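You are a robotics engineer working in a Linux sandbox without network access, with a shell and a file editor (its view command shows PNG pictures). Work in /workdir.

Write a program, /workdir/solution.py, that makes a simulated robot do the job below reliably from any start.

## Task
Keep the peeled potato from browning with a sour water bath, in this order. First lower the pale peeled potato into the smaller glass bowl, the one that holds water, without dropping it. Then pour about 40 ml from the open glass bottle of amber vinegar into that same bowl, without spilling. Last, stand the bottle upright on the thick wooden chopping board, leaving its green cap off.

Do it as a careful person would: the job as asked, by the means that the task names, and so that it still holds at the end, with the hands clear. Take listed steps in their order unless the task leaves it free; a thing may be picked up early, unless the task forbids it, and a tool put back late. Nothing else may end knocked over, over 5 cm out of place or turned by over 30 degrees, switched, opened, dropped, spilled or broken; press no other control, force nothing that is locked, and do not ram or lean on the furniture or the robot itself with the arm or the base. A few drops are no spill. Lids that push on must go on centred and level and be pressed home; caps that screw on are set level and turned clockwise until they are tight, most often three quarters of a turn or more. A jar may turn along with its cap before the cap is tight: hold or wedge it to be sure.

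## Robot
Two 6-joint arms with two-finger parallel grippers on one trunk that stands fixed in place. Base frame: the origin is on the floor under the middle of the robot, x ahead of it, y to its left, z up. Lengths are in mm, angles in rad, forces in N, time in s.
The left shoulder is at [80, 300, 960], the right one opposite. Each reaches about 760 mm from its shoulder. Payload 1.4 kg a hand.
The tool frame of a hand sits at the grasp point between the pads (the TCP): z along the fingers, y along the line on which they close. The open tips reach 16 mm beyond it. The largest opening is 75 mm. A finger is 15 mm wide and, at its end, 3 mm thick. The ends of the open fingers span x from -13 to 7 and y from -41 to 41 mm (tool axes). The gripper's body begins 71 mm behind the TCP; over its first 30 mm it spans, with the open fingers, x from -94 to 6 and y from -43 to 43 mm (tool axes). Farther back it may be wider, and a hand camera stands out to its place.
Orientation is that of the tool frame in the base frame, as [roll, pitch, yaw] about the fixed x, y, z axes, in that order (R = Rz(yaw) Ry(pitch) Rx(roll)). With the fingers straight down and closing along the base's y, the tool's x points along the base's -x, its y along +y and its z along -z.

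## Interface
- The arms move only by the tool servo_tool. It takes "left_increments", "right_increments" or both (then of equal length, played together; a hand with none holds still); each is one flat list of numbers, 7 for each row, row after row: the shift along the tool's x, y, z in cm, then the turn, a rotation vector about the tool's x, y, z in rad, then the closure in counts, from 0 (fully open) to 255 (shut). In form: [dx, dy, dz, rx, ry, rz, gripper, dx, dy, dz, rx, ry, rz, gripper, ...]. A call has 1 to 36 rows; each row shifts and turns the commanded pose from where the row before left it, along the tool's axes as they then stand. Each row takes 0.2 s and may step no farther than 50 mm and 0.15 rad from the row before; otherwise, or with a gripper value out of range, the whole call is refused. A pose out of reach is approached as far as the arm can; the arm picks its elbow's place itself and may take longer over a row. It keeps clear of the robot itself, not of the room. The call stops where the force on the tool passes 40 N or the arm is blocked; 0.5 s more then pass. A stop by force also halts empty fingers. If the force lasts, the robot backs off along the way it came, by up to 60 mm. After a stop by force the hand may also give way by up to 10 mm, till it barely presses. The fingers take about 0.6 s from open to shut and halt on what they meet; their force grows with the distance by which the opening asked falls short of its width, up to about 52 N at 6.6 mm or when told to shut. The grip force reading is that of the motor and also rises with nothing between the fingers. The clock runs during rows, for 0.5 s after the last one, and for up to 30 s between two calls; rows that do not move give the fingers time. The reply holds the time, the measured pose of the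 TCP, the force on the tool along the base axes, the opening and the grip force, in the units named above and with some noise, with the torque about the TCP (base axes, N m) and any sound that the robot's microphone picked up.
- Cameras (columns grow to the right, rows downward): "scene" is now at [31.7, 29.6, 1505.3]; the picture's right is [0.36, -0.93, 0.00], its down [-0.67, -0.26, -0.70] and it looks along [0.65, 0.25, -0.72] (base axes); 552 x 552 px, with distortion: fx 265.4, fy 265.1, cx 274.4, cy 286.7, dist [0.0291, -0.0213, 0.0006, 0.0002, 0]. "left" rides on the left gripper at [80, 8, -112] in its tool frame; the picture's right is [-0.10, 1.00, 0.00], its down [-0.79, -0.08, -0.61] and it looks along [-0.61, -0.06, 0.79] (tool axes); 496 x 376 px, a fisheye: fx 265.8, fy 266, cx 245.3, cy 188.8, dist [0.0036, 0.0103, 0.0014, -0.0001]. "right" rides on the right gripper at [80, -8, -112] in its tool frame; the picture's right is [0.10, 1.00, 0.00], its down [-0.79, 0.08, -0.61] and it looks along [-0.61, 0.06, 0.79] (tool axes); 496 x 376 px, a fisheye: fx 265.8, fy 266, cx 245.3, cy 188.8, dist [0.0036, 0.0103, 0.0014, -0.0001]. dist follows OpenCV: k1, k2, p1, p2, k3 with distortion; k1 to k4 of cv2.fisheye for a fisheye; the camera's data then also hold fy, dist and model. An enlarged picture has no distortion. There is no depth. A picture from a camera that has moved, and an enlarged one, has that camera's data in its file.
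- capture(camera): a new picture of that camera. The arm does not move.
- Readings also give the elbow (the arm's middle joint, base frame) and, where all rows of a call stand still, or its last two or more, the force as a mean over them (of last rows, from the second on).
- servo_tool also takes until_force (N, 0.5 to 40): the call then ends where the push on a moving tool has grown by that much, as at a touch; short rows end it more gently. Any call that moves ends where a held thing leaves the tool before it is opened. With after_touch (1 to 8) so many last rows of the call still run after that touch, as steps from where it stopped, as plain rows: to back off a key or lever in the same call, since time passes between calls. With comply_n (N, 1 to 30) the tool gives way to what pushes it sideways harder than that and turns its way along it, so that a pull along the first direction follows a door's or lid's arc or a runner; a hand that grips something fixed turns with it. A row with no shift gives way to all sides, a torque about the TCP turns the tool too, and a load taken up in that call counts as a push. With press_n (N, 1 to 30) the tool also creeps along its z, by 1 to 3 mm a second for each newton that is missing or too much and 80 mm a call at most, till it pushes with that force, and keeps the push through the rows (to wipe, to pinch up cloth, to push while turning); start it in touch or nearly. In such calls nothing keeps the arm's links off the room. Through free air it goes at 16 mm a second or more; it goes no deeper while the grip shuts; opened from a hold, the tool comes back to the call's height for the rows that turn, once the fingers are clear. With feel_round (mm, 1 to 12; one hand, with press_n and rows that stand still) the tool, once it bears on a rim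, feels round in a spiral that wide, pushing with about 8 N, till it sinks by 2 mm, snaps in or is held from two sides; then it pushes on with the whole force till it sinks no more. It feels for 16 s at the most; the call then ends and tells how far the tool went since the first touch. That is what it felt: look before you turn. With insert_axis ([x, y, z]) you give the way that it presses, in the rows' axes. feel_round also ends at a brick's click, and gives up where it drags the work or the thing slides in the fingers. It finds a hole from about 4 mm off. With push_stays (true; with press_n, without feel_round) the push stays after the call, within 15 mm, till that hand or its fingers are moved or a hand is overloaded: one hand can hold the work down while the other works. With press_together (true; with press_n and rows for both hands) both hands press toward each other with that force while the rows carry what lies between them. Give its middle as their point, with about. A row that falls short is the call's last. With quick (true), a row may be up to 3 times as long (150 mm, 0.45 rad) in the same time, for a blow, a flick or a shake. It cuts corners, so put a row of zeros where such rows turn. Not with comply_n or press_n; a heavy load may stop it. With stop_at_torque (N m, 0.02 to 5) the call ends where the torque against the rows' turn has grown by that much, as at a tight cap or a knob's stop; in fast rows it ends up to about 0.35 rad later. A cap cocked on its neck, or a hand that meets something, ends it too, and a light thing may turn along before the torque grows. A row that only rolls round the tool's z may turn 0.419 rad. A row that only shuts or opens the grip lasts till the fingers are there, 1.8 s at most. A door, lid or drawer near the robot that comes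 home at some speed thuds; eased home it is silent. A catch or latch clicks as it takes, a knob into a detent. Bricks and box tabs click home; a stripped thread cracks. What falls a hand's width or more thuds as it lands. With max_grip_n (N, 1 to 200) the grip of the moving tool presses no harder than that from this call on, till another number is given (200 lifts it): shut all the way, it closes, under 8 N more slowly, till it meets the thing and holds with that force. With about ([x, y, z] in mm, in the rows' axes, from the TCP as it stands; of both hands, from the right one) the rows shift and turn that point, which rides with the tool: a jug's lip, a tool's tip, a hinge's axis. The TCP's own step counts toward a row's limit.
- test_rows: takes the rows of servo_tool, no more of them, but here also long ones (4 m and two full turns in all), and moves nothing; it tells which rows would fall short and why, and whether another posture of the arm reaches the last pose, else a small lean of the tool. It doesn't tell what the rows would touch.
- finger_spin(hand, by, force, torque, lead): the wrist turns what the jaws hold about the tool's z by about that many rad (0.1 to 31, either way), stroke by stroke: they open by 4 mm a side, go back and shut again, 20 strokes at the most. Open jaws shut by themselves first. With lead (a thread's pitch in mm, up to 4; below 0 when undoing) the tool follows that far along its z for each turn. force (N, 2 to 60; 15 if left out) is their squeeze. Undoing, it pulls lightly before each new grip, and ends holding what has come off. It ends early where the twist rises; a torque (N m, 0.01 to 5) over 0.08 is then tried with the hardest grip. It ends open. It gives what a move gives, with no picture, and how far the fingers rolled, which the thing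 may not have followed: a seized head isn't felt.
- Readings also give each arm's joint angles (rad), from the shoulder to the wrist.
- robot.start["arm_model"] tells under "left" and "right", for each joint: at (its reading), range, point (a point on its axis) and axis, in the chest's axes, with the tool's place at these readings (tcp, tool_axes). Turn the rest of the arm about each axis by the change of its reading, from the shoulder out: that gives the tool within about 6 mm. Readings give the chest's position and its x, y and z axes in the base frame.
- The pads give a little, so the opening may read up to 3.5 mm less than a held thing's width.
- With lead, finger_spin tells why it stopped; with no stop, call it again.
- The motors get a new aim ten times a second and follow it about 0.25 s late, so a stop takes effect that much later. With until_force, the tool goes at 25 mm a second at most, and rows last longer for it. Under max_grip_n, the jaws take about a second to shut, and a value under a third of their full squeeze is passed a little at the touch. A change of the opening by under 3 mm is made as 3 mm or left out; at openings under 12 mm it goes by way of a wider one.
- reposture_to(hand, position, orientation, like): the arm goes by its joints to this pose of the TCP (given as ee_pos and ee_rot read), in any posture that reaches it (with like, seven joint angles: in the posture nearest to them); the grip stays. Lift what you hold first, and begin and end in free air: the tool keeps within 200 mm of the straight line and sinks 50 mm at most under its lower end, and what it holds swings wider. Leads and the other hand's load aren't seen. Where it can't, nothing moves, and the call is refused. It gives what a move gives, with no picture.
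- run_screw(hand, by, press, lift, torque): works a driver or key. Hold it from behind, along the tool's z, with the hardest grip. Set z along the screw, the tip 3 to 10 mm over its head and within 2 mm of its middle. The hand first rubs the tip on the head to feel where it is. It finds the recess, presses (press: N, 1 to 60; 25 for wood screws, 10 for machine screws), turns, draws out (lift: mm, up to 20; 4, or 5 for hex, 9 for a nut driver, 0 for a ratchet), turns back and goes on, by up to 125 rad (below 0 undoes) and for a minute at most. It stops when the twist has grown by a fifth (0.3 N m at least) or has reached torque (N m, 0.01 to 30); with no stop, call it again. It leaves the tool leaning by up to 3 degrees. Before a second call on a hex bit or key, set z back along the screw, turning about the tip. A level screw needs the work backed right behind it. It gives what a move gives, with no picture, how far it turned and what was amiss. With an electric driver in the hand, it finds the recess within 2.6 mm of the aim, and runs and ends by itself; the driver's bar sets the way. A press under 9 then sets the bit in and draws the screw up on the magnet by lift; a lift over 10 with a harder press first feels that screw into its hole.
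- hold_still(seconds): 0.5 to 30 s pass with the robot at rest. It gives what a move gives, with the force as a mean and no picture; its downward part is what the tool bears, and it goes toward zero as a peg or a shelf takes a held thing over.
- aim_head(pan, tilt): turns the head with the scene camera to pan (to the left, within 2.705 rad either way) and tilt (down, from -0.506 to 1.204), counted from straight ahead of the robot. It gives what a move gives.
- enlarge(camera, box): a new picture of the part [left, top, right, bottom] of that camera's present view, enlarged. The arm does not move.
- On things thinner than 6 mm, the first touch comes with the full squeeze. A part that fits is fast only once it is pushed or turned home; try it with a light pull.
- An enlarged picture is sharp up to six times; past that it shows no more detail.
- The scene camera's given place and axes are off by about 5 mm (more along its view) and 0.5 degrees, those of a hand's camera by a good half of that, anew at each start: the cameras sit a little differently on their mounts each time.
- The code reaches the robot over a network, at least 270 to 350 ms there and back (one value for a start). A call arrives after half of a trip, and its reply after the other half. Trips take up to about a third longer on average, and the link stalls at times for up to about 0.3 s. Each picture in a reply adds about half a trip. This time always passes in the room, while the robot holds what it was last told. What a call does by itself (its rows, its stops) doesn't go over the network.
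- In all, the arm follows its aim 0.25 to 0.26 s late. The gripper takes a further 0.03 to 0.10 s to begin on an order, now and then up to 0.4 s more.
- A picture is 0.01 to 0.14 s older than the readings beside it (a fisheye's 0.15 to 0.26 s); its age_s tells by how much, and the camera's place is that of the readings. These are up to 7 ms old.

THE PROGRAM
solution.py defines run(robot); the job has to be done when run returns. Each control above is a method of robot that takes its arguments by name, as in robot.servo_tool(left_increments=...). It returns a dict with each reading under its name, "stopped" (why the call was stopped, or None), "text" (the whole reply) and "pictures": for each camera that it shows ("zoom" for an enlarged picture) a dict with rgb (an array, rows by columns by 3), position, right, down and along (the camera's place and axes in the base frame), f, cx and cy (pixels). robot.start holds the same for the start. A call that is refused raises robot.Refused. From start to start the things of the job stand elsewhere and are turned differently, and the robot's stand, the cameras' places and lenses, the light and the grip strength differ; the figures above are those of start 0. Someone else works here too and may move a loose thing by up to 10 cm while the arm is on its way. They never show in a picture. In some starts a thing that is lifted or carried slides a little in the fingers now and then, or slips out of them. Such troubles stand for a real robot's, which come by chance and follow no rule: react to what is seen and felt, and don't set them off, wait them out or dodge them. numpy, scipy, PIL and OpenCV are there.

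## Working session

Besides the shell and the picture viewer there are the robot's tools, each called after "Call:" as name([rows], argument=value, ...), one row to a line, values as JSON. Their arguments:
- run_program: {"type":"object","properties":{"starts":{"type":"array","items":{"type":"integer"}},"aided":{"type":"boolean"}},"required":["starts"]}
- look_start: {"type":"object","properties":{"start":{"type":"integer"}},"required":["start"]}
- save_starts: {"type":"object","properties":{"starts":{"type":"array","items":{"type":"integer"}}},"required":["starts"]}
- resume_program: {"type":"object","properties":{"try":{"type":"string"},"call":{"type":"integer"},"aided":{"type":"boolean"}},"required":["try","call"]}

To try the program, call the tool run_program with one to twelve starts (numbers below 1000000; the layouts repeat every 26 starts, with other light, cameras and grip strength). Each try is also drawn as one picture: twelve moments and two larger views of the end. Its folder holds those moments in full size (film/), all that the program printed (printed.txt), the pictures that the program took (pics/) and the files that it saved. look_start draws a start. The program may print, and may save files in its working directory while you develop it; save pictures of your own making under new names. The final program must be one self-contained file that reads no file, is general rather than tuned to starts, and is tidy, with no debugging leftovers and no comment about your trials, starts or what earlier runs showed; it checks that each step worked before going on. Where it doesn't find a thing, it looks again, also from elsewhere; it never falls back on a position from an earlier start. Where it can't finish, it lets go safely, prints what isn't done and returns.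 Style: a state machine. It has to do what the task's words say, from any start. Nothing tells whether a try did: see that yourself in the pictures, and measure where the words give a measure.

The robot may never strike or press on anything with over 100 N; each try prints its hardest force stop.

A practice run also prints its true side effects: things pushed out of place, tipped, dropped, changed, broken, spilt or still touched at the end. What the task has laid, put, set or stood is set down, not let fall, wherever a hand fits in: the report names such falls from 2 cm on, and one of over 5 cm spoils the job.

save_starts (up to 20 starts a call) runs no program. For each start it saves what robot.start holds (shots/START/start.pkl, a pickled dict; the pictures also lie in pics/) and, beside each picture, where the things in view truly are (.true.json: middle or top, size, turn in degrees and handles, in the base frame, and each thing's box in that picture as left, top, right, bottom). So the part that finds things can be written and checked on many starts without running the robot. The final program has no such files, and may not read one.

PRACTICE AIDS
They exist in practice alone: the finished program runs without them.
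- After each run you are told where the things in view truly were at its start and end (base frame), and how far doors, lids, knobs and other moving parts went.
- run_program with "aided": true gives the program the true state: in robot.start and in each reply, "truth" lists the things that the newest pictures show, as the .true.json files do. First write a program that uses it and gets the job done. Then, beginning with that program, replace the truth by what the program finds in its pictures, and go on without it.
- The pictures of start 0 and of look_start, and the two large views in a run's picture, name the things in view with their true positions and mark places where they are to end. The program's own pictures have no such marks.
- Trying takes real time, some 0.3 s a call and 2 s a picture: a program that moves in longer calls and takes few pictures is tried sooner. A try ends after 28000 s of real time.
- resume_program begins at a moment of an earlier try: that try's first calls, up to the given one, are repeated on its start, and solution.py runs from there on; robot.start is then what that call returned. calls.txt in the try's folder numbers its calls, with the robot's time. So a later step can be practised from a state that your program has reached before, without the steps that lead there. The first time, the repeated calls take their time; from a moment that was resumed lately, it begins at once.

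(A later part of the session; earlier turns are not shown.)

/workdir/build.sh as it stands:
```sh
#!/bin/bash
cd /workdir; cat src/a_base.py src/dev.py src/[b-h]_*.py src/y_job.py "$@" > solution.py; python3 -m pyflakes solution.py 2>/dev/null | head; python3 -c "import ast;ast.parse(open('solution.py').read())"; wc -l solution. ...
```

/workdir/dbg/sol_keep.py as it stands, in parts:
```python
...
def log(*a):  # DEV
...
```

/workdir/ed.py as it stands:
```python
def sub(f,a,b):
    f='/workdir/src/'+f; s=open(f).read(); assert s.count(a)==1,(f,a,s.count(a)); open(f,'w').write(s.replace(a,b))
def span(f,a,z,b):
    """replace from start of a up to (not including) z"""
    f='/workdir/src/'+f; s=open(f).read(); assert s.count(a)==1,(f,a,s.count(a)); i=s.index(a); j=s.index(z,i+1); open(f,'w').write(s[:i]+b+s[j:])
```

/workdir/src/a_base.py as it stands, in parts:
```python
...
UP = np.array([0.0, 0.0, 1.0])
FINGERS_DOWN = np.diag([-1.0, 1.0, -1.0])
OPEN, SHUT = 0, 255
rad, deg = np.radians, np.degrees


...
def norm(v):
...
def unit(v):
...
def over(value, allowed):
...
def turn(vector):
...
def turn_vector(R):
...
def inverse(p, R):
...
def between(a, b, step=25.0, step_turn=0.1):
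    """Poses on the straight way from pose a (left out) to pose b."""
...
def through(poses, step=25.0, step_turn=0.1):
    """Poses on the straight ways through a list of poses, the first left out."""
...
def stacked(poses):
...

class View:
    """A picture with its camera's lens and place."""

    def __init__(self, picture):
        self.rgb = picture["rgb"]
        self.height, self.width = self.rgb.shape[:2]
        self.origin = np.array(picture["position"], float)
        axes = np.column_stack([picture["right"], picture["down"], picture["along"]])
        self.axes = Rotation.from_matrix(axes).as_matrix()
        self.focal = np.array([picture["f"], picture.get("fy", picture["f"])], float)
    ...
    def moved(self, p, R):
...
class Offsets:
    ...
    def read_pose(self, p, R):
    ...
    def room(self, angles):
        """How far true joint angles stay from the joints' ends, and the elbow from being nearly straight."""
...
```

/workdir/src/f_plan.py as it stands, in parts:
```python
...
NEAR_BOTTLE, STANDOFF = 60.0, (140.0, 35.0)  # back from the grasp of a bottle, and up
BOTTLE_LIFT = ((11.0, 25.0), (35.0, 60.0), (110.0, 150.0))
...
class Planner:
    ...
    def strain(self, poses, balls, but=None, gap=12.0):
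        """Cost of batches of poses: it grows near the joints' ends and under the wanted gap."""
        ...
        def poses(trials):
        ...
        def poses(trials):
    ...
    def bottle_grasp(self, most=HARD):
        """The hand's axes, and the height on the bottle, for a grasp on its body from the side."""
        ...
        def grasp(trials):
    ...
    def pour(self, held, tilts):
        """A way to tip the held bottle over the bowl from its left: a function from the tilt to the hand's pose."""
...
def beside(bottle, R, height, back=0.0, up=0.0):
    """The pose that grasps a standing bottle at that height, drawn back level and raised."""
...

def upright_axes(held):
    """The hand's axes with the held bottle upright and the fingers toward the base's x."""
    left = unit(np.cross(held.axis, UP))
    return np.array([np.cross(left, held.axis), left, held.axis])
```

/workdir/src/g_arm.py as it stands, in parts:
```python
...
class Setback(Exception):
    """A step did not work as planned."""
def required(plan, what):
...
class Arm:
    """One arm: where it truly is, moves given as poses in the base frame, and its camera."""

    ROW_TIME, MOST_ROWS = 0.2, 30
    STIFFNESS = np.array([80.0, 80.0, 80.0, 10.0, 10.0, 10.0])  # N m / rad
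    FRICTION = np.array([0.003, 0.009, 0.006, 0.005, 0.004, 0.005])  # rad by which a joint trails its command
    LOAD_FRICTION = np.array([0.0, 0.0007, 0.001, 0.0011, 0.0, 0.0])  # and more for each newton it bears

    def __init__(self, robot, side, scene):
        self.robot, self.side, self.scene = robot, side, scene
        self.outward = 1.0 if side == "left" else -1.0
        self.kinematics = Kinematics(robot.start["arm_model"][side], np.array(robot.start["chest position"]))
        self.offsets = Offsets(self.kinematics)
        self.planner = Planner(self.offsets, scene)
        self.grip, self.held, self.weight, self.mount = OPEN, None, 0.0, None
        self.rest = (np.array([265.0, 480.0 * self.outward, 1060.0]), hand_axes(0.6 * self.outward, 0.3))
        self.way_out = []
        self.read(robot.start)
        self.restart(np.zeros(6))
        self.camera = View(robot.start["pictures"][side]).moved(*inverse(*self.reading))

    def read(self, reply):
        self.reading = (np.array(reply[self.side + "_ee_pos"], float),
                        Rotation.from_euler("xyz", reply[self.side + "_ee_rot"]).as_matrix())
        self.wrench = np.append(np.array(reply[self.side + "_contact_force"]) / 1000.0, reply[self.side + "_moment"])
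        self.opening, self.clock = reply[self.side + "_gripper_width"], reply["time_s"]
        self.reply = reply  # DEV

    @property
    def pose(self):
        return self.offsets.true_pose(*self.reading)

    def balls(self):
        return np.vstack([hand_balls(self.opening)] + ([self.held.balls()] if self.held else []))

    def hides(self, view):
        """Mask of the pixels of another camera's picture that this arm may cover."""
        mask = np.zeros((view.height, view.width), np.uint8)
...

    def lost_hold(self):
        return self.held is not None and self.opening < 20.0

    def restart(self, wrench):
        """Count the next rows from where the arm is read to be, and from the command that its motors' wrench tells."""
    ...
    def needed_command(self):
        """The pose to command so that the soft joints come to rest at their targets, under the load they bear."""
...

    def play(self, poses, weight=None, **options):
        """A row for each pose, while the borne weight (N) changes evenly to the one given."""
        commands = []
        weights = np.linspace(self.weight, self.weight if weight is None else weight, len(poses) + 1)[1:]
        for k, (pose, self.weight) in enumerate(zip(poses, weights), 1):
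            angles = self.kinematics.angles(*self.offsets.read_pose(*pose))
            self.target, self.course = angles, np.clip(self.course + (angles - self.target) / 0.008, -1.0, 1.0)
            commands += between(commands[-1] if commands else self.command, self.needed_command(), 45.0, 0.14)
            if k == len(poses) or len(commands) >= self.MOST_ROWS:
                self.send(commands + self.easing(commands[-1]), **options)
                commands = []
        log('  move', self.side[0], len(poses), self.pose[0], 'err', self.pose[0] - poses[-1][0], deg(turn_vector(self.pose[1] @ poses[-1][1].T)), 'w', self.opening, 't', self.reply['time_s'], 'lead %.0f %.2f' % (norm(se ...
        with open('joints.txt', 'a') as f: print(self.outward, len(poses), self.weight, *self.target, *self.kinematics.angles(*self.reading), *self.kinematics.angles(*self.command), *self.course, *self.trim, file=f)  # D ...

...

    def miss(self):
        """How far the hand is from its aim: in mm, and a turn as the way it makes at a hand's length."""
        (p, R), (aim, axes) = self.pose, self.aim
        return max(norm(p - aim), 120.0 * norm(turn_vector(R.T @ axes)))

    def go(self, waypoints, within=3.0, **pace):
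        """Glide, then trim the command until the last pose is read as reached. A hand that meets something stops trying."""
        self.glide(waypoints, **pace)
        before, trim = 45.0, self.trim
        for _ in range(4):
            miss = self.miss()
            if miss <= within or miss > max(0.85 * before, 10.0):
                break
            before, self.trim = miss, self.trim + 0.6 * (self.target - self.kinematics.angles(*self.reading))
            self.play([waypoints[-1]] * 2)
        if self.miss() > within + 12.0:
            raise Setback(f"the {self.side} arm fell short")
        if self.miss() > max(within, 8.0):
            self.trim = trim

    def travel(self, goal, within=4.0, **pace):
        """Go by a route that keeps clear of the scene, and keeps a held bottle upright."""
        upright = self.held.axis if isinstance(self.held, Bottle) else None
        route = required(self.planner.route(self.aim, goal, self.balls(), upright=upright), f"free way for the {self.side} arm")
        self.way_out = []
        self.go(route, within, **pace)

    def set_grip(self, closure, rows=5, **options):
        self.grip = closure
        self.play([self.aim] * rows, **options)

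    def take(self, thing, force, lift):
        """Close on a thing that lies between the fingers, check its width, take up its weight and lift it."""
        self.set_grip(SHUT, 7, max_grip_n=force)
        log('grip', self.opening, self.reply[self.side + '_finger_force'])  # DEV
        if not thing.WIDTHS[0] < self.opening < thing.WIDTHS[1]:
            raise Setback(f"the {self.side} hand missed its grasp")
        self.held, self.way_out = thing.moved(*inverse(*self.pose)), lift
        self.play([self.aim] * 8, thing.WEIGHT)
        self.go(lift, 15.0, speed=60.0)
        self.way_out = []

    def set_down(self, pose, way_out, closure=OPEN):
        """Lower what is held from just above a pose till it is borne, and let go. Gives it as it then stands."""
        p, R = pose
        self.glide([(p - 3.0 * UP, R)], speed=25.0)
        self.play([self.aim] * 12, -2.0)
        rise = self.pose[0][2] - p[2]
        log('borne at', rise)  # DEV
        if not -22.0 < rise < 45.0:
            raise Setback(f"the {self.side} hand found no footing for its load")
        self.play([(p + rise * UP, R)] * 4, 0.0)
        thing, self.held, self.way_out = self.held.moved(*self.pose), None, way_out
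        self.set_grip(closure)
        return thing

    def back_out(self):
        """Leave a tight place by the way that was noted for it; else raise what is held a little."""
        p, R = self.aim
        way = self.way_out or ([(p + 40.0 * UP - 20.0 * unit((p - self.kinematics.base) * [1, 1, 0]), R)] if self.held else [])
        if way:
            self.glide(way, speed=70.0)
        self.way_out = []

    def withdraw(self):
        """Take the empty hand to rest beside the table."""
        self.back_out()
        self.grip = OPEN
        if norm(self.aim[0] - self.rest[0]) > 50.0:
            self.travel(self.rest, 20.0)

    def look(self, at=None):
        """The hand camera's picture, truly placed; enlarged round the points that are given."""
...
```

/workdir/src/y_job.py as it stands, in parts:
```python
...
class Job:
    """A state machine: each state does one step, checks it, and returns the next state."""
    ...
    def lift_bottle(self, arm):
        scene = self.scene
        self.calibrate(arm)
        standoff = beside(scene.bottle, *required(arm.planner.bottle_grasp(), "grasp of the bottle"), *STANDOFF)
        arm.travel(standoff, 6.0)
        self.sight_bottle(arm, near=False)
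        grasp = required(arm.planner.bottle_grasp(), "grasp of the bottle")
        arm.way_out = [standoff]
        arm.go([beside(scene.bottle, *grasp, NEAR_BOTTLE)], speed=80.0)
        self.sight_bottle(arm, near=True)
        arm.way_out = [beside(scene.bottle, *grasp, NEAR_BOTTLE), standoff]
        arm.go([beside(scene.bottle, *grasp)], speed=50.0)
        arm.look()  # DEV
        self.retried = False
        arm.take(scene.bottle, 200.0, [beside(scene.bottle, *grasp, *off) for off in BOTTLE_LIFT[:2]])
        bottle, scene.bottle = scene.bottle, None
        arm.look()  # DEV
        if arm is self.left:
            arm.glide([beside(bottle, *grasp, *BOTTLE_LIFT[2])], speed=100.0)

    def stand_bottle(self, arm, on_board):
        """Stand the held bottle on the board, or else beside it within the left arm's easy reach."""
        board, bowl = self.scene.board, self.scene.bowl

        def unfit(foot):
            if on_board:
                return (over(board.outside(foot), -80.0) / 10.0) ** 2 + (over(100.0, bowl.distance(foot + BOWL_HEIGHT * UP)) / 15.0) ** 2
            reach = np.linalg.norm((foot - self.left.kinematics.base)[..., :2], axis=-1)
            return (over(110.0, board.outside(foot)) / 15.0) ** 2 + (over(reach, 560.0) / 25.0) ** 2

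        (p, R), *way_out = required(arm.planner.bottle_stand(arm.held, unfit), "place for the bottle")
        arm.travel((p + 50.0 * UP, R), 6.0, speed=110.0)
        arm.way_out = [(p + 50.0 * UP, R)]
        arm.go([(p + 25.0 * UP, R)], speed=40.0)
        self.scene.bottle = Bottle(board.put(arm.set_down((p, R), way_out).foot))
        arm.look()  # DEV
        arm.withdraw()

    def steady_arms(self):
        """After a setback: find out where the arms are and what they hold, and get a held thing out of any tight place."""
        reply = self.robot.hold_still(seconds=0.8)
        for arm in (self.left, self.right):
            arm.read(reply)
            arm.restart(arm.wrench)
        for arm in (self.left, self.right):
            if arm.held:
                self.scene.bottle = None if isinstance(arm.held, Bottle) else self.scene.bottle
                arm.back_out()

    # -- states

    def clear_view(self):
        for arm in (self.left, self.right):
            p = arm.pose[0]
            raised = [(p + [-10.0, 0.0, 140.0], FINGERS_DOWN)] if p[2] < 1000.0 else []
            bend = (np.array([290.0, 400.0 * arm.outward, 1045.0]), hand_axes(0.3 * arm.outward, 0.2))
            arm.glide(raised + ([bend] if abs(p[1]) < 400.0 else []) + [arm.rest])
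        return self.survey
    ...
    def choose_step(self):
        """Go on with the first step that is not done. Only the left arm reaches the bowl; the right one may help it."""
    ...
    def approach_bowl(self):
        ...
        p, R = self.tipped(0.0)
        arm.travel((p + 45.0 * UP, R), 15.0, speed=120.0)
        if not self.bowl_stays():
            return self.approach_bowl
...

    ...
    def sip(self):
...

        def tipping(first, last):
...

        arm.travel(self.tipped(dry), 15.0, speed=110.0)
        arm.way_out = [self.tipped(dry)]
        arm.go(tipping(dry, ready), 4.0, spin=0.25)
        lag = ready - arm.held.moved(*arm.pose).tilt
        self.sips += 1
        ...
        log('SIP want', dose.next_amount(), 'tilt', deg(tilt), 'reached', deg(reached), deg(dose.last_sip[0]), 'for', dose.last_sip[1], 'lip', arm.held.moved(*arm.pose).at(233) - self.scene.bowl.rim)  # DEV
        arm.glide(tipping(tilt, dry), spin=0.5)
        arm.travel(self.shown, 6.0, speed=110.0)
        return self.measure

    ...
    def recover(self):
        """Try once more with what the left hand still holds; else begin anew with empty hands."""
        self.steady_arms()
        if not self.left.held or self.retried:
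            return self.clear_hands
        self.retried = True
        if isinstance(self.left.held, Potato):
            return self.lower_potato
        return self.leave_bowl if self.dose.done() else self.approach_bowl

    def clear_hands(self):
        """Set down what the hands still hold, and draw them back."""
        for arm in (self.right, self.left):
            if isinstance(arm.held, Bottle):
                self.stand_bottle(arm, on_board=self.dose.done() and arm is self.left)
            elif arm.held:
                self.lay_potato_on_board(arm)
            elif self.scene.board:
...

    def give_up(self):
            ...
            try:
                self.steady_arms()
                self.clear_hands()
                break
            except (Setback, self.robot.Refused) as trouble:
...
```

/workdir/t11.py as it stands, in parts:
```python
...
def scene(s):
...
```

```bash
cd /workdir && cat t27.py t11.py t23.py; python3 t23.py 013_start0 0 200 2>/dev/null | tail -50 | cut -c1-170
```

```text
from t11 import *
exec(open('src/y_job.py').read(), vars(dv))
class Stop(Exception): pass
for s in range(26):
    sc=scene(s); L=[]; dv.log=lambda *a:L.append(a); o='%2d'%s
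    def last(k,ang,skip=0): x=np.array(L[-1][1]); x[ang]=deg(x[ang]); return (' %s%s %.1f'%(k,str(x[skip:].round().astype(int).tolist()).replace(' ',''),L[-1][2]))
    J=dv.Job(Rb); J.scene.__dict__.update(vars(sc)); sc=J.scene; A,B=J.left,J.right
    st=J.choose_step().__name__; o+=' '+st[:5]+last('',[1,2,3,5],1)
    def stop(*a,**k): raise Stop(a)
    if st=='relay_potato':
        g=B.planner.potato_grasp(); B.held=sc.potato.moved(*inverse(*g[2])); sc.potato=None; B.travel=lambda *a,**k:None; B.locate=lambda:None; B.withdraw=lambda:None
        J.lay_potato=lambda arm,above,lying: arm.held.moved(*lying)
        J.lay_potato_on_board(B); o+=last('lay',[0,1,2,5]); sc.potato=Potato(sc.potato.centre,turn(UP*sc.potato.yaw)); o+=' '+J.choose_step().__name__[:5]+last('',[1,2,3,5],1); B.held=None
    g=A.planner.potato_grasp(); A.held=sc.potato.moved(*inverse(*g[2])); sc.potato=None; A.travel=stop
    try: J.lower_potato()
    except Stop: o+=' r%.1f'%L[-1][2]
    A.held=None; J.soaking=True
    st=J.choose_step().__name__; o=o.ljust(60)+' '+st[:5]+last('',[0,1]); 
    arm=A if st=='pick_bottle' else B; b=arm.planner.bottle_grasp(); o+=' elbow %.2f'%arm.planner.angles(*beside(sc.bottle,*b))[2]
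    print(o)
from dv import *
import dv
LAY=ld('layouts.pkl'); S=ld('shots/0/start.pkl')
def scene(s):
    T=LAY[s]; sc=Scene(); sc.board=Board(*T['chopping board']['centre'][:2],0); sc.bowl=Bowl([*T['glass water bowl']['centre'][:2],960]); tp=T['peeled potato']
    sc.potato=Potato(tp['centre'],turn(UP*rad(tp['yaw']))); sc.bottle=Bottle([*T['vinegar bottle']['centre'][:2],921]); return sc
class Rb: start=S
if __name__=='__main__':
  for s in range(26):
    sc=scene(s); t0=time.time(); L=[]; dv.log=lambda *a:L.append(a)
    A=Arm(Rb,'left',sc); P=A.planner; o=''
    def last(k,ang): x=np.array(L[-1][1]); x[ang]=deg(x[ang]); return ' %s%s %.1f'%(k,str(x.round().astype(int).tolist()).replace(' ',''),L[-1][2])
    v=P.board_view(A.camera); o+=last('v',[3,4,5])
    g=P.potato_grasp(); o+=last('g',[1,2,3,5])
    if g: held=sc.potato.moved(*inverse(*g[1])); r=P.potato_release(held,70.); o+=last('r',[0,1,2,5])
    sc.potato=None; b=P.bottle_grasp(); o+=last('b',[0,1])
    if not b:
        B=Arm(Rb,'right',sc); b=B.planner.bottle_grasp(); o+=last('RB',[0,1])
    if b:
        held=sc.bottle.moved(*inverse(*beside(sc.bottle,*b))); sc.bottle=None; P.pour(held,rad([0,30,55,75,92])); o+=last('p',[0,2])
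    print('%2d'%s,o,'%.1f'%(time.time()-t0))
from t11 import *
import sys
run=sys.argv[1]; a,b=int(sys.argv[2]),int(sys.argv[3])
J=np.loadtxt(f'runs/{run}/joints.txt'); print('==',run)
K={1:Arm(Rb,'left',None).kinematics,-1:Arm(Rb,'right',None).kinematics}
np.set_printoptions(precision=3,suppress=True,linewidth=220)
for i,r in list(enumerate(J))[a:b]:
    k=K[int(r[0])]; t,q,c=r[3:9],r[9:15],r[15:21]
    (pq,Rq),(pc,Rc)=k.chain(q)[2],k.chain(c)[2]
    print(i,int(r[0]),int(r[1]),r[2],'d %.0f a %.2f'%(norm(pc-pq),norm(turn_vector(Rq.T@Rc))),'q',q,'c-q',c-q,'trim',r[27:33][1:4],pq.round().astype(int))
18 -1 23 0.0 d 4 a 0.01 q [ 0.887  0.406  0.45   1.567  0.045 -0.417] c-q [-0.003  0.012 -0.006 -0.003  0.009 -0.002] trim [0. 0. 0.] [ 348   37 1160]
19 -1 22 0.0 d 5 a 0.02 q [-0.71  -0.07   1.299  1.582  0.025 -0.112] c-q [-0.009  0.005  0.01  -0.004 -0.003  0.001] trim [0. 0. 0.] [ 269 -480 1066]
20 1 10 0.0 d 3 a 0.00 q [-0.079  0.062  1.104  1.592 -0.014 -0.133] c-q [ 0.001  0.009 -0.008 -0.002 -0.001  0.002] trim [ 0.006 -0.001  0.007] [ 376  267 1084]
21 1 12 0.0 d 3 a 0.01 q [-0.982 -0.096  1.813  0.359  0.534 -0.22 ] c-q [-0.005 -0.011  0.009 -0.01   0.006 -0.001] trim [ 0.006 -0.001  0.007] [ 355   -5 1041]
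22 1 8 0.0 d 3 a 0.01 q [-0.866  0.225  1.633  0.193  0.43  -0.158] c-q [ 0.003  0.004 -0.007 -0.007 -0.006  0.002] trim [ 0.006 -0.001  0.007] [ 434  -42 1002]
23 1 2 0.0 d 2 a 0.01 q [-0.867  0.224  1.623  0.192  0.429 -0.159] c-q [ 0.003 -0.002  0.002 -0.012 -0.007 -0.   ] trim [-0.001 -0.002  0.001] [ 435  -44 1007]
24 1 2 0.0 d 1 a 0.01 q [-0.866  0.224  1.622  0.181  0.429 -0.159] c-q [ 0.003 -0.008  0.008 -0.006 -0.008 -0.003] trim [-0.008  0.003 -0.004] [ 436  -46 1010]
25 1 8 0.0 d 2 a 0.01 q [-0.8    0.402  1.39   0.213  0.371 -0.134] c-q [ 0.003  0.009 -0.014  0.017 -0.01   0.003] trim [-0.008  0.003 -0.004] [ 490  -64 1011]
26 1 7 0.0 d 3 a 0.01 q [-0.801  0.403  1.384  0.224  0.369 -0.133] c-q [ 0.004  0.008 -0.008  0.007 -0.008  0.002] trim [-0.008  0.003 -0.004] [ 489  -64 1011]
27 1 8 6.7 d 64 a 0.20 q [-0.798  0.402  1.377  0.229  0.364 -0.132] c-q [ 0.001 -0.036 -0.036 -0.124  0.012  0.002] trim [-0.008  0.003 -0.004] [ 491  -64 1013]
28 1 10 6.7 d 72 a 0.23 q [-0.835  0.268  1.329  0.434  0.395 -0.151] c-q [-0.002 -0.07  -0.021 -0.131  0.019 -0.007] trim [-0.008  0.003 -0.004] [ 458  -53 1067]
29 1 8 6.7 d 69 a 0.22 q [-0.933  0.049  1.235  0.759  0.483 -0.198] c-q [ 0.001 -0.053 -0.062 -0.096  0.02  -0.006] trim [-0.008  0.003 -0.004] [ 387  -25 1154]
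30 1 23 6.7 d 57 a 0.20 q [ 0.327  0.085  1.2    0.711 -0.294  0.157] c-q [ 0.005 -0.028 -0.029 -0.142 -0.027  0.008] trim [-0.008  0.003 -0.004] [ 529  415 1158]
31 1 9 6.7 d 27 a 0.10 q [ 0.264  0.352  0.737  1.575 -0.155  0.306] c-q [-0.003 -0.013 -0.051 -0.038 -0.005  0.008] trim [-0.008  0.003 -0.004] [ 457  394 1092]
32 -1 32 0.0 d 4 a 0.01 q [ 0.872  0.347  1.255  0.094  0.387 -0.943] c-q [ 0.002  0.014 -0.009 -0.007  0.005 -0.006] trim [0. 0. 0.] [ 422  177 1144]
33 1 13 6.7 d 73 a 0.23 q [0.092 0.009 1.625 0.246 0.259 0.963] c-q [ 0.001 -0.059 -0.021 -0.161  0.018  0.037] trim [-0.008  0.003 -0.004] [ 532  421 1115]
34 1 9 6.7 d 61 a 0.20 q [ 0.047  0.008  1.759 -0.002  0.381  1.296] c-q [-0.002 -0.029 -0.028 -0.157  0.019  0.041] trim [-0.008  0.003 -0.004] [ 530  423 1122]
35 1 8 6.7 d 60 a 0.20 q [ 0.034  0.025  1.813 -0.125  0.415  1.437] c-q [-0.001 -0.029 -0.032 -0.147  0.014  0.037] trim [-0.008  0.003 -0.004] [ 532  423 1122]
36 1 2 6.7 d 60 a 0.20 q [ 0.034  0.025  1.813 -0.124  0.415  1.437] c-q [-0.001 -0.029 -0.032 -0.148  0.014  0.037] trim [-0.008  0.003 -0.004] [ 532  423 1121]
37 1 7 6.7 d 79 a 0.23 q [0.09  0.005 1.65  0.221 0.267 0.965] c-q [ 0.008 -0.054 -0.054 -0.128  0.004  0.023] trim [-0.008  0.003 -0.004] [ 531  422 1112]
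38 1 13 6.7 d 25 a 0.10 q [ 0.262  0.364  0.717  1.581 -0.156  0.306] c-q [ 0.005 -0.025 -0.031 -0.044 -0.011 -0.004] trim [-0.008  0.003 -0.004] [ 460  394 1093]
39 1 13 6.7 d 74 a 0.23 q [0.096 0.009 1.628 0.241 0.258 0.964] c-q [-0.003 -0.059 -0.024 -0.157  0.019  0.036] trim [-0.008  0.003 -0.004] [ 532  423 1115]
40 1 10 6.7 d 61 a 0.20 q [ 0.045  0.013  1.769 -0.026  0.384  1.318] c-q [-0.003 -0.03  -0.029 -0.152  0.022  0.04 ] trim [-0.008  0.003 -0.004] [ 532  423 1121]
41 1 8 6.7 d 60 a 0.20 q [ 0.033  0.03   1.816 -0.137  0.42   1.455] c-q [-0.002 -0.031 -0.026 -0.155  0.013  0.043] trim [-0.008  0.003 -0.004] [ 532  424 1122]
42 1 9 6.7 d 60 a 0.20 q [ 0.033  0.03   1.817 -0.137  0.42   1.455] c-q [-0.001 -0.031 -0.027 -0.154  0.013  0.043] trim [-0.008  0.003 -0.004] [ 532  423 1122]
43 1 7 6.7 d 79 a 0.23 q [0.09  0.006 1.647 0.223 0.267 0.961] c-q [ 0.008 -0.056 -0.051 -0.13   0.004  0.026] trim [-0.008  0.003 -0.004] [ 531  422 1112]
44 1 13 6.7 d 25 a 0.10 q [ 0.261  0.361  0.724  1.573 -0.154  0.299] c-q [ 0.007 -0.022 -0.038 -0.036 -0.013  0.003] trim [-0.008  0.003 -0.004] [ 460  394 1093]
45 1 13 6.7 d 74 a 0.23 q [0.094 0.006 1.632 0.238 0.254 0.959] c-q [-0.002 -0.056 -0.028 -0.154  0.022  0.04 ] trim [-0.008  0.003 -0.004] [ 532  422 1115]
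46 1 10 6.7 d 61 a 0.20 q [ 0.042  0.018  1.777 -0.045  0.39   1.339] c-q [-0.001 -0.031 -0.03  -0.15   0.021  0.04 ] trim [-0.008  0.003 -0.004] [ 532  423 1120]
47 1 8 6.7 d 59 a 0.20 q [ 0.031  0.035  1.82  -0.158  0.423  1.476] c-q [-0.001 -0.033 -0.023 -0.153  0.012  0.042] trim [-0.008  0.003 -0.004] [ 533  423 1123]
48 1 10 6.7 d 60 a 0.20 q [ 0.03   0.035  1.821 -0.157  0.425  1.475] c-q [-0.    -0.034 -0.024 -0.154  0.011  0.043] trim [-0.008  0.003 -0.004] [ 533  423 1122]
49 1 8 6.7 d 78 a 0.23 q [0.092 0.006 1.648 0.218 0.263 0.962] c-q [ 0.006 -0.056 -0.052 -0.126  0.008  0.025] trim [-0.008  0.003 -0.004] [ 531  422 1112]
50 1 13 6.7 d 25 a 0.09 q [ 0.26   0.359  0.725  1.57  -0.151  0.301] c-q [ 0.007 -0.02  -0.039 -0.034 -0.016  0.001] trim [-0.008  0.003 -0.004] [ 460  394 1093]
51 1 13 6.7 d 72 a 0.22 q [0.095 0.01  1.628 0.232 0.259 0.963] c-q [-0.002 -0.059 -0.024 -0.148  0.018  0.036] trim [-0.008  0.003 -0.004] [ 533  423 1117]
52 1 10 6.7 d 59 a 0.19 q [ 0.04   0.019  1.779 -0.062  0.395  1.348] c-q [-0.001 -0.032 -0.027 -0.144  0.019  0.044] trim [-0.008  0.003 -0.004] [ 533  423 1122]
53 1 8 6.7 d 58 a 0.19 q [ 0.029  0.036  1.824 -0.173  0.425  1.494] c-q [ 0.001 -0.032 -0.021 -0.153  0.013  0.043] trim [-0.008  0.003 -0.004] [ 534  422 1124]
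54 1 5 6.7 d 58 a 0.19 q [ 0.029  0.036  1.826 -0.174  0.425  1.494] c-q [ 0.001 -0.032 -0.022 -0.151  0.013  0.043] trim [-0.008  0.003 -0.004] [ 533  422 1124]
55 1 8 6.7 d 76 a 0.22 q [0.093 0.003 1.647 0.217 0.263 0.962] c-q [ 0.006 -0.053 -0.05  -0.124  0.008  0.025] trim [-0.008  0.003 -0.004] [ 531  422 1114]
56 1 13 6.7 d 23 a 0.09 q [ 0.26   0.37   0.704  1.581 -0.154  0.302] c-q [ 0.008 -0.031 -0.018 -0.045 -0.013 -0.   ] trim [-0.008  0.003 -0.004] [ 462  394 1094]
57 -1 30 0.0 d 4 a 0.02 q [-0.715 -0.074  1.305  1.581  0.024 -0.116] c-q [-0.004  0.009  0.004  0.004 -0.002  0.005] trim [0. 0. 0.] [ 267 -481 1066]
58 1 9 6.7 d 58 a 0.21 q [ 0.327 -0.49   1.884  0.571 -0.012  0.034] c-q [ 0.009 -0.035 -0.031 -0.141 -0.006 -0.004] trim [-0.008  0.003 -0.004] [ 391  412 1104]
59 1 6 6.7 d 58 a 0.20 q [ 0.328 -0.5    1.99   0.472 -0.013  0.034] c-q [ 0.008 -0.037 -0.031 -0.136 -0.005 -0.004] trim [-0.008  0.003 -0.004] [ 392  412 1080]
60 1 2 6.7 d 57 a 0.20 q [ 0.331 -0.498  1.99   0.475 -0.017  0.035] c-q [ 0.007 -0.033 -0.031 -0.135 -0.005 -0.002] trim [-0.003  0.003 -0.001] [ 391  412 1079]
61 1 2 6.7 d 55 a 0.19 q [ 0.331 -0.498  1.991  0.474 -0.017  0.035] c-q [ 0.008 -0.029 -0.032 -0.132 -0.005  0.001] trim [0.001 0.003 0.001] [ 391  413 1078]
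62 1 8 6.7 d 56 a 0.19 q [ 0.334 -0.5    2.103  0.364 -0.019  0.038] c-q [ 0.005 -0.028 -0.032 -0.133 -0.003 -0.002] trim [0.001 0.003 0.001] [ 391  413 1050]
63 1 12 -2.0 d 18 a 0.06 q [ 0.33  -0.496  2.102  0.373 -0.015  0.04 ] c-q [ 0.009  0.004  0.018  0.033 -0.007 -0.004] trim [0.001 0.003 0.001] [ 391  413 1048]
64 1 4 0.0 d 2 a 0.01 q [ 0.333 -0.497  2.102  0.371 -0.018  0.043] c-q [ 0.007 -0.004  0.006 -0.005 -0.003 -0.007] trim [0.001 0.003 0.001] [ 391  413 1048]
65 1 5 0.0 d 2 a 0.01 q [ 0.332 -0.498  2.104  0.371 -0.019  0.045] c-q [ 0.007 -0.002  0.005 -0.005 -0.003 -0.009] trim [0.001 0.003 0.001] [ 391  413 1048]
66 1 11 0.0 d 5 a 0.01 q [ 0.335 -0.902  2.043  0.839 -0.016  0.037] c-q [ 0.018 -0.008 -0.013  0.014 -0.024  0.008] trim [0.001 0.003 0.001] [ 292  380 1093]
67 1 11 0.0 d 3 a 0.01 q [ 0.721 -0.018  1.269  1.611 -0.05   0.151] c-q [ 0.009  0.005 -0.006  0.008 -0.001  0.01 ] trim [0.001 0.003 0.001] [ 271  483 1060]
```

```bash
cd /workdir && cp -r src old/src_v2 && cat > e1.py <<'EOF'
from ed import *
# --- base: pacing
sub('a_base.py','''class View:
''','''def paced(start, waypoints, speed=160.0, spin=0.55):
    """A pose for each row on the way through the waypoints at the given pace (mm/s, rad/s), easing in and out."""
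    p, R = stacked([start] + through([start] + list(waypoints), 4.0, 0.02))
    turns = turn_vector(R[:-1].transpose(0, 2, 1) @ R[1:])
    steps = np.maximum(np.linalg.norm(np.diff(p, axis=0), axis=1) / speed, np.linalg.norm(turns, axis=1) / spin)
    clock = np.append(0.0, np.cumsum(steps + 1e-9))
    count = math.ceil(clock[-1] / ROW_TIME)
    count += 2 if count > 1 else 0
    pace = np.minimum(np.minimum(np.arange(1, count + 1), np.arange(count, 0, -1)), 3)
    places = np.interp(np.cumsum(pace) / pace.sum() * clock[-1], clock, np.arange(len(p)))
    before = np.minimum(places.astype(int), len(p) - 2)
    return [(p[k] + (p[k + 1] - p[k]) * part, R[k] @ turn(turns[k] * part)) for k, part in zip(before, places - before)]


class View:
''')
sub('a_base.py','''OPEN, SHUT = 0, 255
''','''OPEN, SHUT = 0, 255
ROW_TIME, MOST_ROWS = 0.2, 36
''')
# --- arm
sub('g_arm.py','''    ROW_TIME, MOST_ROWS = 0.2, 30
''','')
sub('g_arm.py','''        self.restart(np.zeros(6))
''','''        self.command, self.target = self.reading, self.kinematics.angles(*self.reading)
        self.course, self.trim = np.zeros(6), np.zeros(6)
''')
sub('g_arm.py','''        self.wrench = np.append(np.array(reply[self.side + "_contact_force"]) / 1000.0, reply[self.side + "_moment"])
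''','''        self.joints = reply[self.side + "_joint angles"]
''')
span('g_arm.py','    def lost_hold(self):','    @property\n    def aim','')
span('g_arm.py','    def play(self, poses','    def miss(self)','''    def play(self, poses, weights=(), **options):
        """A row for each pose. The weights (N) are what the hand bears in the last rows."""
        commands = [self.command]
        for pose, self.weight in zip(poses, [self.weight] * (len(poses) - len(weights)) + list(weights)):
            angles = self.kinematics.angles(*self.offsets.read_pose(*pose))
            self.target, self.course = angles, np.clip(self.course + (angles - self.target) / 0.008, -1.0, 1.0)
            commands += between(commands[-1], self.needed_command(), 45.0, 0.14)
        for first in range(1, len(commands), MOST_ROWS):
            self.send(commands[first:first + MOST_ROWS], **options)
        log('  move', self.side[0], len(commands) - 1, self.pose[0], 'err', self.pose[0] - poses[-1][0], deg(turn_vector(self.pose[1] @ poses[-1][1].T)), 'w', self.opening, 't', self.reply['time_s'], 'lead %.0f %.2f' % (norm(self.command[0] - self.reading[0]), norm(turn_vector(self.command[1].T @ self.reading[1]))), *[l for l in self.reply['text'].split('\\n') if 'sound' in l or 'hear' in l])  # DEV
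        with open('joints.txt', 'a') as f: print(self.outward, len(poses), self.weight, *self.target, *self.kinematics.angles(*self.reading), *self.kinematics.angles(*self.command), *self.course, *self.trim, file=f)  # DEV

    def send(self, commands, **options):
        rows = [[*(R0.T @ (p1 - p0) / 10.0), *turn_vector(R0.T @ R1), self.grip]
                for (p0, R0), (p1, R1) in zip([self.command] + commands, commands)]
        reply = self.robot.servo_tool(**{self.side + "_increments": np.ravel(rows).tolist()}, **options)
        self.command = commands[-1]
        self.read(reply)
        lost = self.held is not None and self.opening < 20.0
        if lost or reply["stopped"] or "out of reach" in reply["text"]:
            log(' | '.join(l for l in reply['text'].split('\\n') if not l.startswith(('chest', 'left_', 'right_')))[:700], reply['stopped'])  # DEV
            if lost:
                self.held, self.weight = None, 0.0
            self.stay()
            raise Setback(f"the {self.side} hand lost its hold" if lost else f"the {self.side} arm was stopped")

    def stay(self):
        """A stop leaves the command unknown: set it outright to the one that keeps the hand where it is."""
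        self.target, self.course, self.trim = self.kinematics.angles(*self.reading), np.zeros(6), np.zeros(6)
        self.command = p, R = self.needed_command()
        self.read(self.robot.reposture_to(hand=self.side, position=p.tolist(), like=self.joints,
                                          orientation=Rotation.from_matrix(R).as_euler("xyz").tolist()))

    def glide(self, waypoints, **pace):
        self.play(paced(self.aim, waypoints, **pace))

''')
span('g_arm.py','    def go(self, waypoints','    def set_grip','''    def go(self, waypoints, within=3.0, **pace):
        """Glide, then trim the command until the last pose is read as reached. A hand that meets something stops trying."""
        self.glide(waypoints, **pace)
        before, trim = 50.0, self.trim
        for _ in range(4):
            miss, error = self.miss(), self.target - self.kinematics.angles(*self.reading)
            if miss <= within or miss > max(0.9 * before, 10.0):
                break
            self.course = np.clip(self.course + error / 0.008, -1.0, 1.0)
            before, self.trim = miss, self.trim + 0.5 * error
            self.play([waypoints[-1]] * 2)
        if self.miss() > max(within, 8.0):
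            self.trim = trim
        if self.miss() > within + 12.0:
            raise Setback(f"the {self.side} arm fell short")

    def route(self, goal):
        """A way that keeps clear of the scene, and does not tip a held bottle."""
        upright = self.held.axis if isinstance(self.held, Bottle) else None
        return required(self.planner.route(self.aim, goal, self.balls(), upright=upright), f"free way for the {self.side} arm")

    def travel(self, goal, within=4.0, **pace):
        route = self.route(goal)
        self.way_out, self.trim = [], np.zeros(6)
        self.go(route, within, **pace)

''')
sub('g_arm.py','''        self.play([self.aim] * 8, thing.WEIGHT)
        self.go(lift, 15.0, speed=60.0)
''','''        self.play([self.aim] * 8, np.linspace(0.0, thing.WEIGHT, 8))
        self.go(lift, 15.0, speed=60.0, spin=0.3)
''')
span('g_arm.py','    def set_down(','    def withdraw','''    def set_down(self, pose, way_out, closure=OPEN):
        """Lower what is held from above a pose till it is borne, and let go. Gives it as it then stands."""
        p, R = pose
        near, down = (p + 20.0 * UP, R), (p - 3.0 * UP, R)
        self.play(paced(self.aim, [near], 50.0, 0.35) + paced(near, [down], 25.0) + [down] * 12, np.linspace(self.weight, -2.0, 12))
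        rise = self.pose[0][2] - p[2]
        log('borne at', rise)  # DEV
        if not -22.0 < rise < 45.0:
            raise Setback(f"the {self.side} hand found no footing for its load")
        self.play([(p + rise * UP, R)] * 4, np.linspace(-2.0, 0.0, 4))
        thing, self.held, self.way_out = self.held.moved(*self.pose), None, way_out
        self.set_grip(closure)
        return thing

    def back_out(self):
        """Leave a tight place by the way that was noted for it, bearing what is held."""
        if self.held and self.weight <= 0.0:
            self.play([self.aim] * 8, np.linspace(self.weight, self.held.WEIGHT, 8))
        if self.way_out:
            self.glide(self.way_out, speed=70.0)
        self.way_out = []

''')
EOF
python3 e1.py && grep -n "carr\|BOTTLE_LIFT\|ROW_TIME\|restart\|wrench" src/[a-y]_*.py | cut -c1-200; grep -h -A1 '^STATE approach_bowl' runs/013_start{0,1,10}/log.txt runs/026_start{7,36}/log.txt | grep plan
```

```text
src/a_base.py:15:ROW_TIME, MOST_ROWS = 0.2, 36
src/a_base.py:87:    count = math.ceil(clock[-1] / ROW_TIME)
src/f_plan.py:6:BOTTLE_LIFT = ((11.0, 25.0), (35.0, 60.0), (110.0, 150.0))
src/f_plan.py:197:            poses = [beside(bottle, *grasp(trials), *off) for off in ((0, 0), (NEAR_BOTTLE, 0), STANDOFF, *BOTTLE_LIFT)]
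src/f_plan.py:271:            carried = self.strain([(p + 50.0 * UP, R)], np.vstack([hand_balls(2 * BOTTLE_RADIUS), held.balls()]), gap=40.0)
src/f_plan.py:272:            return (carried + self.strain(poses(trials), hand_balls(75.0), gap=20.0) + unfit(p + R @ held.foot)
src/y_job.py:181:        arm.take(scene.bottle, 200.0, [beside(scene.bottle, *grasp, *off) for off in BOTTLE_LIFT[:2]])
src/y_job.py:185:            arm.glide([beside(bottle, *grasp, *BOTTLE_LIFT[2])], speed=100.0)
src/y_job.py:210:            arm.restart(arm.wrench)
src/y_job.py:367:        rows = round((dose.time_for(reached) - dose.LEAST_TIME - 0.9) / arm.ROW_TIME)
plan [0.0, 0.07, 16.21, 73.41] 1.345
plan [0.0, 0.07, 16.21, 73.41] 1.34
plan [0.01, 0.07, 16.14, 74.19] 1.378
plan [0.01, 0.05, 15.03, 78.79] 1.589
plan [-0.0, 0.04, 15.05, 80.42] 1.699
```

```bash
cd /workdir && cat > e2.py <<'EOF'
from ed import *
sub('g_arm.py','''                self.held, self.weight = None, 0.0
''','''                self.held, self.weight, self.way_out = None, 0.0, self.way_out[-1:]
''')
sub('f_plan.py','''BOTTLE_LIFT = ((11.0, 25.0), (35.0, 60.0), (110.0, 150.0))
''','''CARRYING_LEAN = rad(48.0)
''')
sub('f_plan.py','''            poses = [beside(bottle, *grasp(trials), *off) for off in ((0, 0), (NEAR_BOTTLE, 0), STANDOFF, *BOTTLE_LIFT)]
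''','''            poses = [beside(bottle, *grasp(trials), *off) for off in ((0, 0), (NEAR_BOTTLE, 0), STANDOFF)] + raised(bottle, *grasp(trials))
''')
sub('f_plan.py','''def upright_axes(held):
''','''def raised(bottle, R, height):
    """Poses that lift a bottle out of that grasp."""
    return [beside(bottle, R, height, 11.0, 25.0), beside(bottle, R, height, 35.0, 60.0), carrying(*beside(bottle, R, height, 125.0, 100.0))]


def carrying(p, R):
    """The pose with the fingers dipped about their closing line: a held bottle then bends the soft wrist less."""
    dip = over(np.arccos(-R[..., 2, 2]), CARRYING_LEAN)
    return p, turn(dip[..., None] * unit(np.cross(UP, R[..., 2]))) @ R


def upright_axes(held):
''')
sub('f_plan.py','''            carried = self.strain([(p + 50.0 * UP, R)],''','''            carried = self.strain([carrying(p + 55.0 * UP, R)],''')
sub('y_job.py','''        arm.take(scene.bottle, 200.0, [beside(scene.bottle, *grasp, *off) for off in BOTTLE_LIFT[:2]])
        bottle, scene.bottle = scene.bottle, None
        arm.look()  # DEV
        if arm is self.left:
            arm.glide([beside(bottle, *grasp, *BOTTLE_LIFT[2])], speed=100.0)
''','''        bottle, scene.bottle = scene.bottle, None
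        arm.take(bottle, 200.0, raised(bottle, *grasp))
        arm.look()  # DEV
''')
sub('y_job.py','''        arm.travel((p + 50.0 * UP, R), 6.0, speed=110.0)
        arm.way_out = [(p + 50.0 * UP, R)]
        arm.go([(p + 25.0 * UP, R)], speed=40.0)
''','''        above = carrying(p + 55.0 * UP, R)
        arm.travel(above, 6.0, speed=110.0)
        arm.way_out = [above]
''')
span('y_job.py','    def steady_arms','    # -- states','')
sub('y_job.py','''        arm.travel((p + 45.0 * UP, R), 15.0, speed=120.0)
''','''        arm.travel(carrying(p + 45.0 * UP, R), 15.0, speed=120.0)
''')
sub('y_job.py','''        arm.travel(self.tipped(dry), 15.0, speed=110.0)
        arm.way_out = [self.tipped(dry)]
        arm.go(tipping(dry, ready), 4.0, spin=0.25)
''','''        inward = arm.route(self.tipped(dry))
        arm.way_out, arm.trim = inward[::-1] + [self.shown], np.zeros(6)
        arm.play(paced(arm.aim, inward, 110.0) + paced(inward[-1], tipping(dry, ready), spin=0.25))
''')
sub('y_job.py','''/ arm.ROW_TIME)''','''/ ROW_TIME)''')
sub('y_job.py','''        arm.glide(tipping(tilt, dry), spin=0.5)
        arm.travel(self.shown, 6.0, speed=110.0)
''','''        arm.go(tipping(tilt, dry) + arm.way_out, 10.0, speed=110.0, spin=0.5)
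        arm.way_out = []
''')
sub('y_job.py','''        self.steady_arms()
        if not self.left.held or self.retried:
            return self.clear_hands
        self.retried = True
''','''        if not self.left.held or self.retried:
            return self.clear_hands
        self.retried = True
        self.left.back_out()
''')
sub('y_job.py','''        for arm in (self.right, self.left):
            if isinstance(arm.held, Bottle):
''','''        for arm in (self.right, self.left):
            if arm.held:
                arm.back_out()
            if isinstance(arm.held, Bottle):
''')
sub('y_job.py','''                self.steady_arms()
                self.clear_hands()
''','''                self.clear_hands()
''')
EOF
python3 e2.py && ./build.sh && cat > t28.py <<'EOF'
from t11 import *
exec(open('src/y_job.py').read(), vars(dv))
def lead(A,pose,course=0):
    A.target=A.kinematics.angles(*pose); A.course=np.zeros(6); c=A.needed_command()
    return '%d/%.2f'%(norm(c[0]-pose[0]),norm(turn_vector(c[1].T@pose[1])))
for s in range(26):
    sc=scene(s); L=[]; dv.log=lambda *a:L.append(a); o='%2d'%s
    def last(k,ang,skip=0): x=np.array(L[-1][1]); x[ang]=deg(x[ang]); return (' %s%s %.1f'%(k,str(x[skip:].round().astype(int).tolist()).replace(' ',''),L[-1][2]))
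    J=dv.Job(Rb); J.scene.__dict__.update(vars(sc)); sc=J.scene; A,B=J.left,J.right
    sc.potato=None; J.soaking=True
    st=J.choose_step().__name__; o+=' '+st[:5]+last('',[0,1]); 
    arm=A if st=='pick_bottle' else B; b=arm.planner.bottle_grasp(); g=beside(sc.bottle,*b); o+=' elbow %.2f'%arm.planner.angles(*g)[2]
    arm.held=sc.bottle.moved(*inverse(*g)); arm.weight=6.7; up=dv.raised(sc.bottle,*b)[-1]; sc.bottle=None
    o+=' grasp '+lead(arm,g)+' up '+lead(arm,up)+' room %.2f'%arm.offsets.room(arm.planner.angles(*up))
    if arm is A:
        T=A.planner.pour(A.held,rad([30,55,75,92])); o+=last('p',[0,1]); p,R=T(0.); w=dv.carrying(p+45*UP,R)
        o+=' wait '+lead(A,w)+' room %.2f'%arm.offsets.room(arm.planner.angles(*w))+' pour '+lead(A,T(rad(75)))
        A.planner.route(up,w,A.balls(),upright=A.held.axis); o+=' route %.1f'%L[-1][1]
    print(o)
EOF
python3 t28.py
```

```text
1774 solution.py
 0 pick_ [15,67,90] 0.3 elbow 1.46 grasp 69/0.21 up 42/0.16 room 0.66 p[-1,2,15,80] 1.6 wait 43/0.16 room -0.05 pour 66/0.21 route 0.0
 1 relay [0,67,90] 0.0 elbow 1.32 grasp 75/0.22 up 47/0.17 room 0.70
 2 pick_ [11,67,90] 0.1 elbow 0.91 grasp 79/0.22 up 49/0.17 room 0.26 p[-1,2,15,80] 1.6 wait 62/0.12 room -0.46 pour 64/0.19 route 0.1
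 3 relay [0,67,89] 0.0 elbow 0.82 grasp 82/0.22 up 51/0.17 room 0.18Traceback (most recent call last):
  File "/workdir/t28.py", line 11, in <module>
    st=J.choose_step().__name__; o+=' '+st[:5]+last('',[0,1]);
       ~~~~~~~~~~~~~^^
  File "<string>", line 251, in choose_step
dv.Setback: no hand reaches the bottle
```

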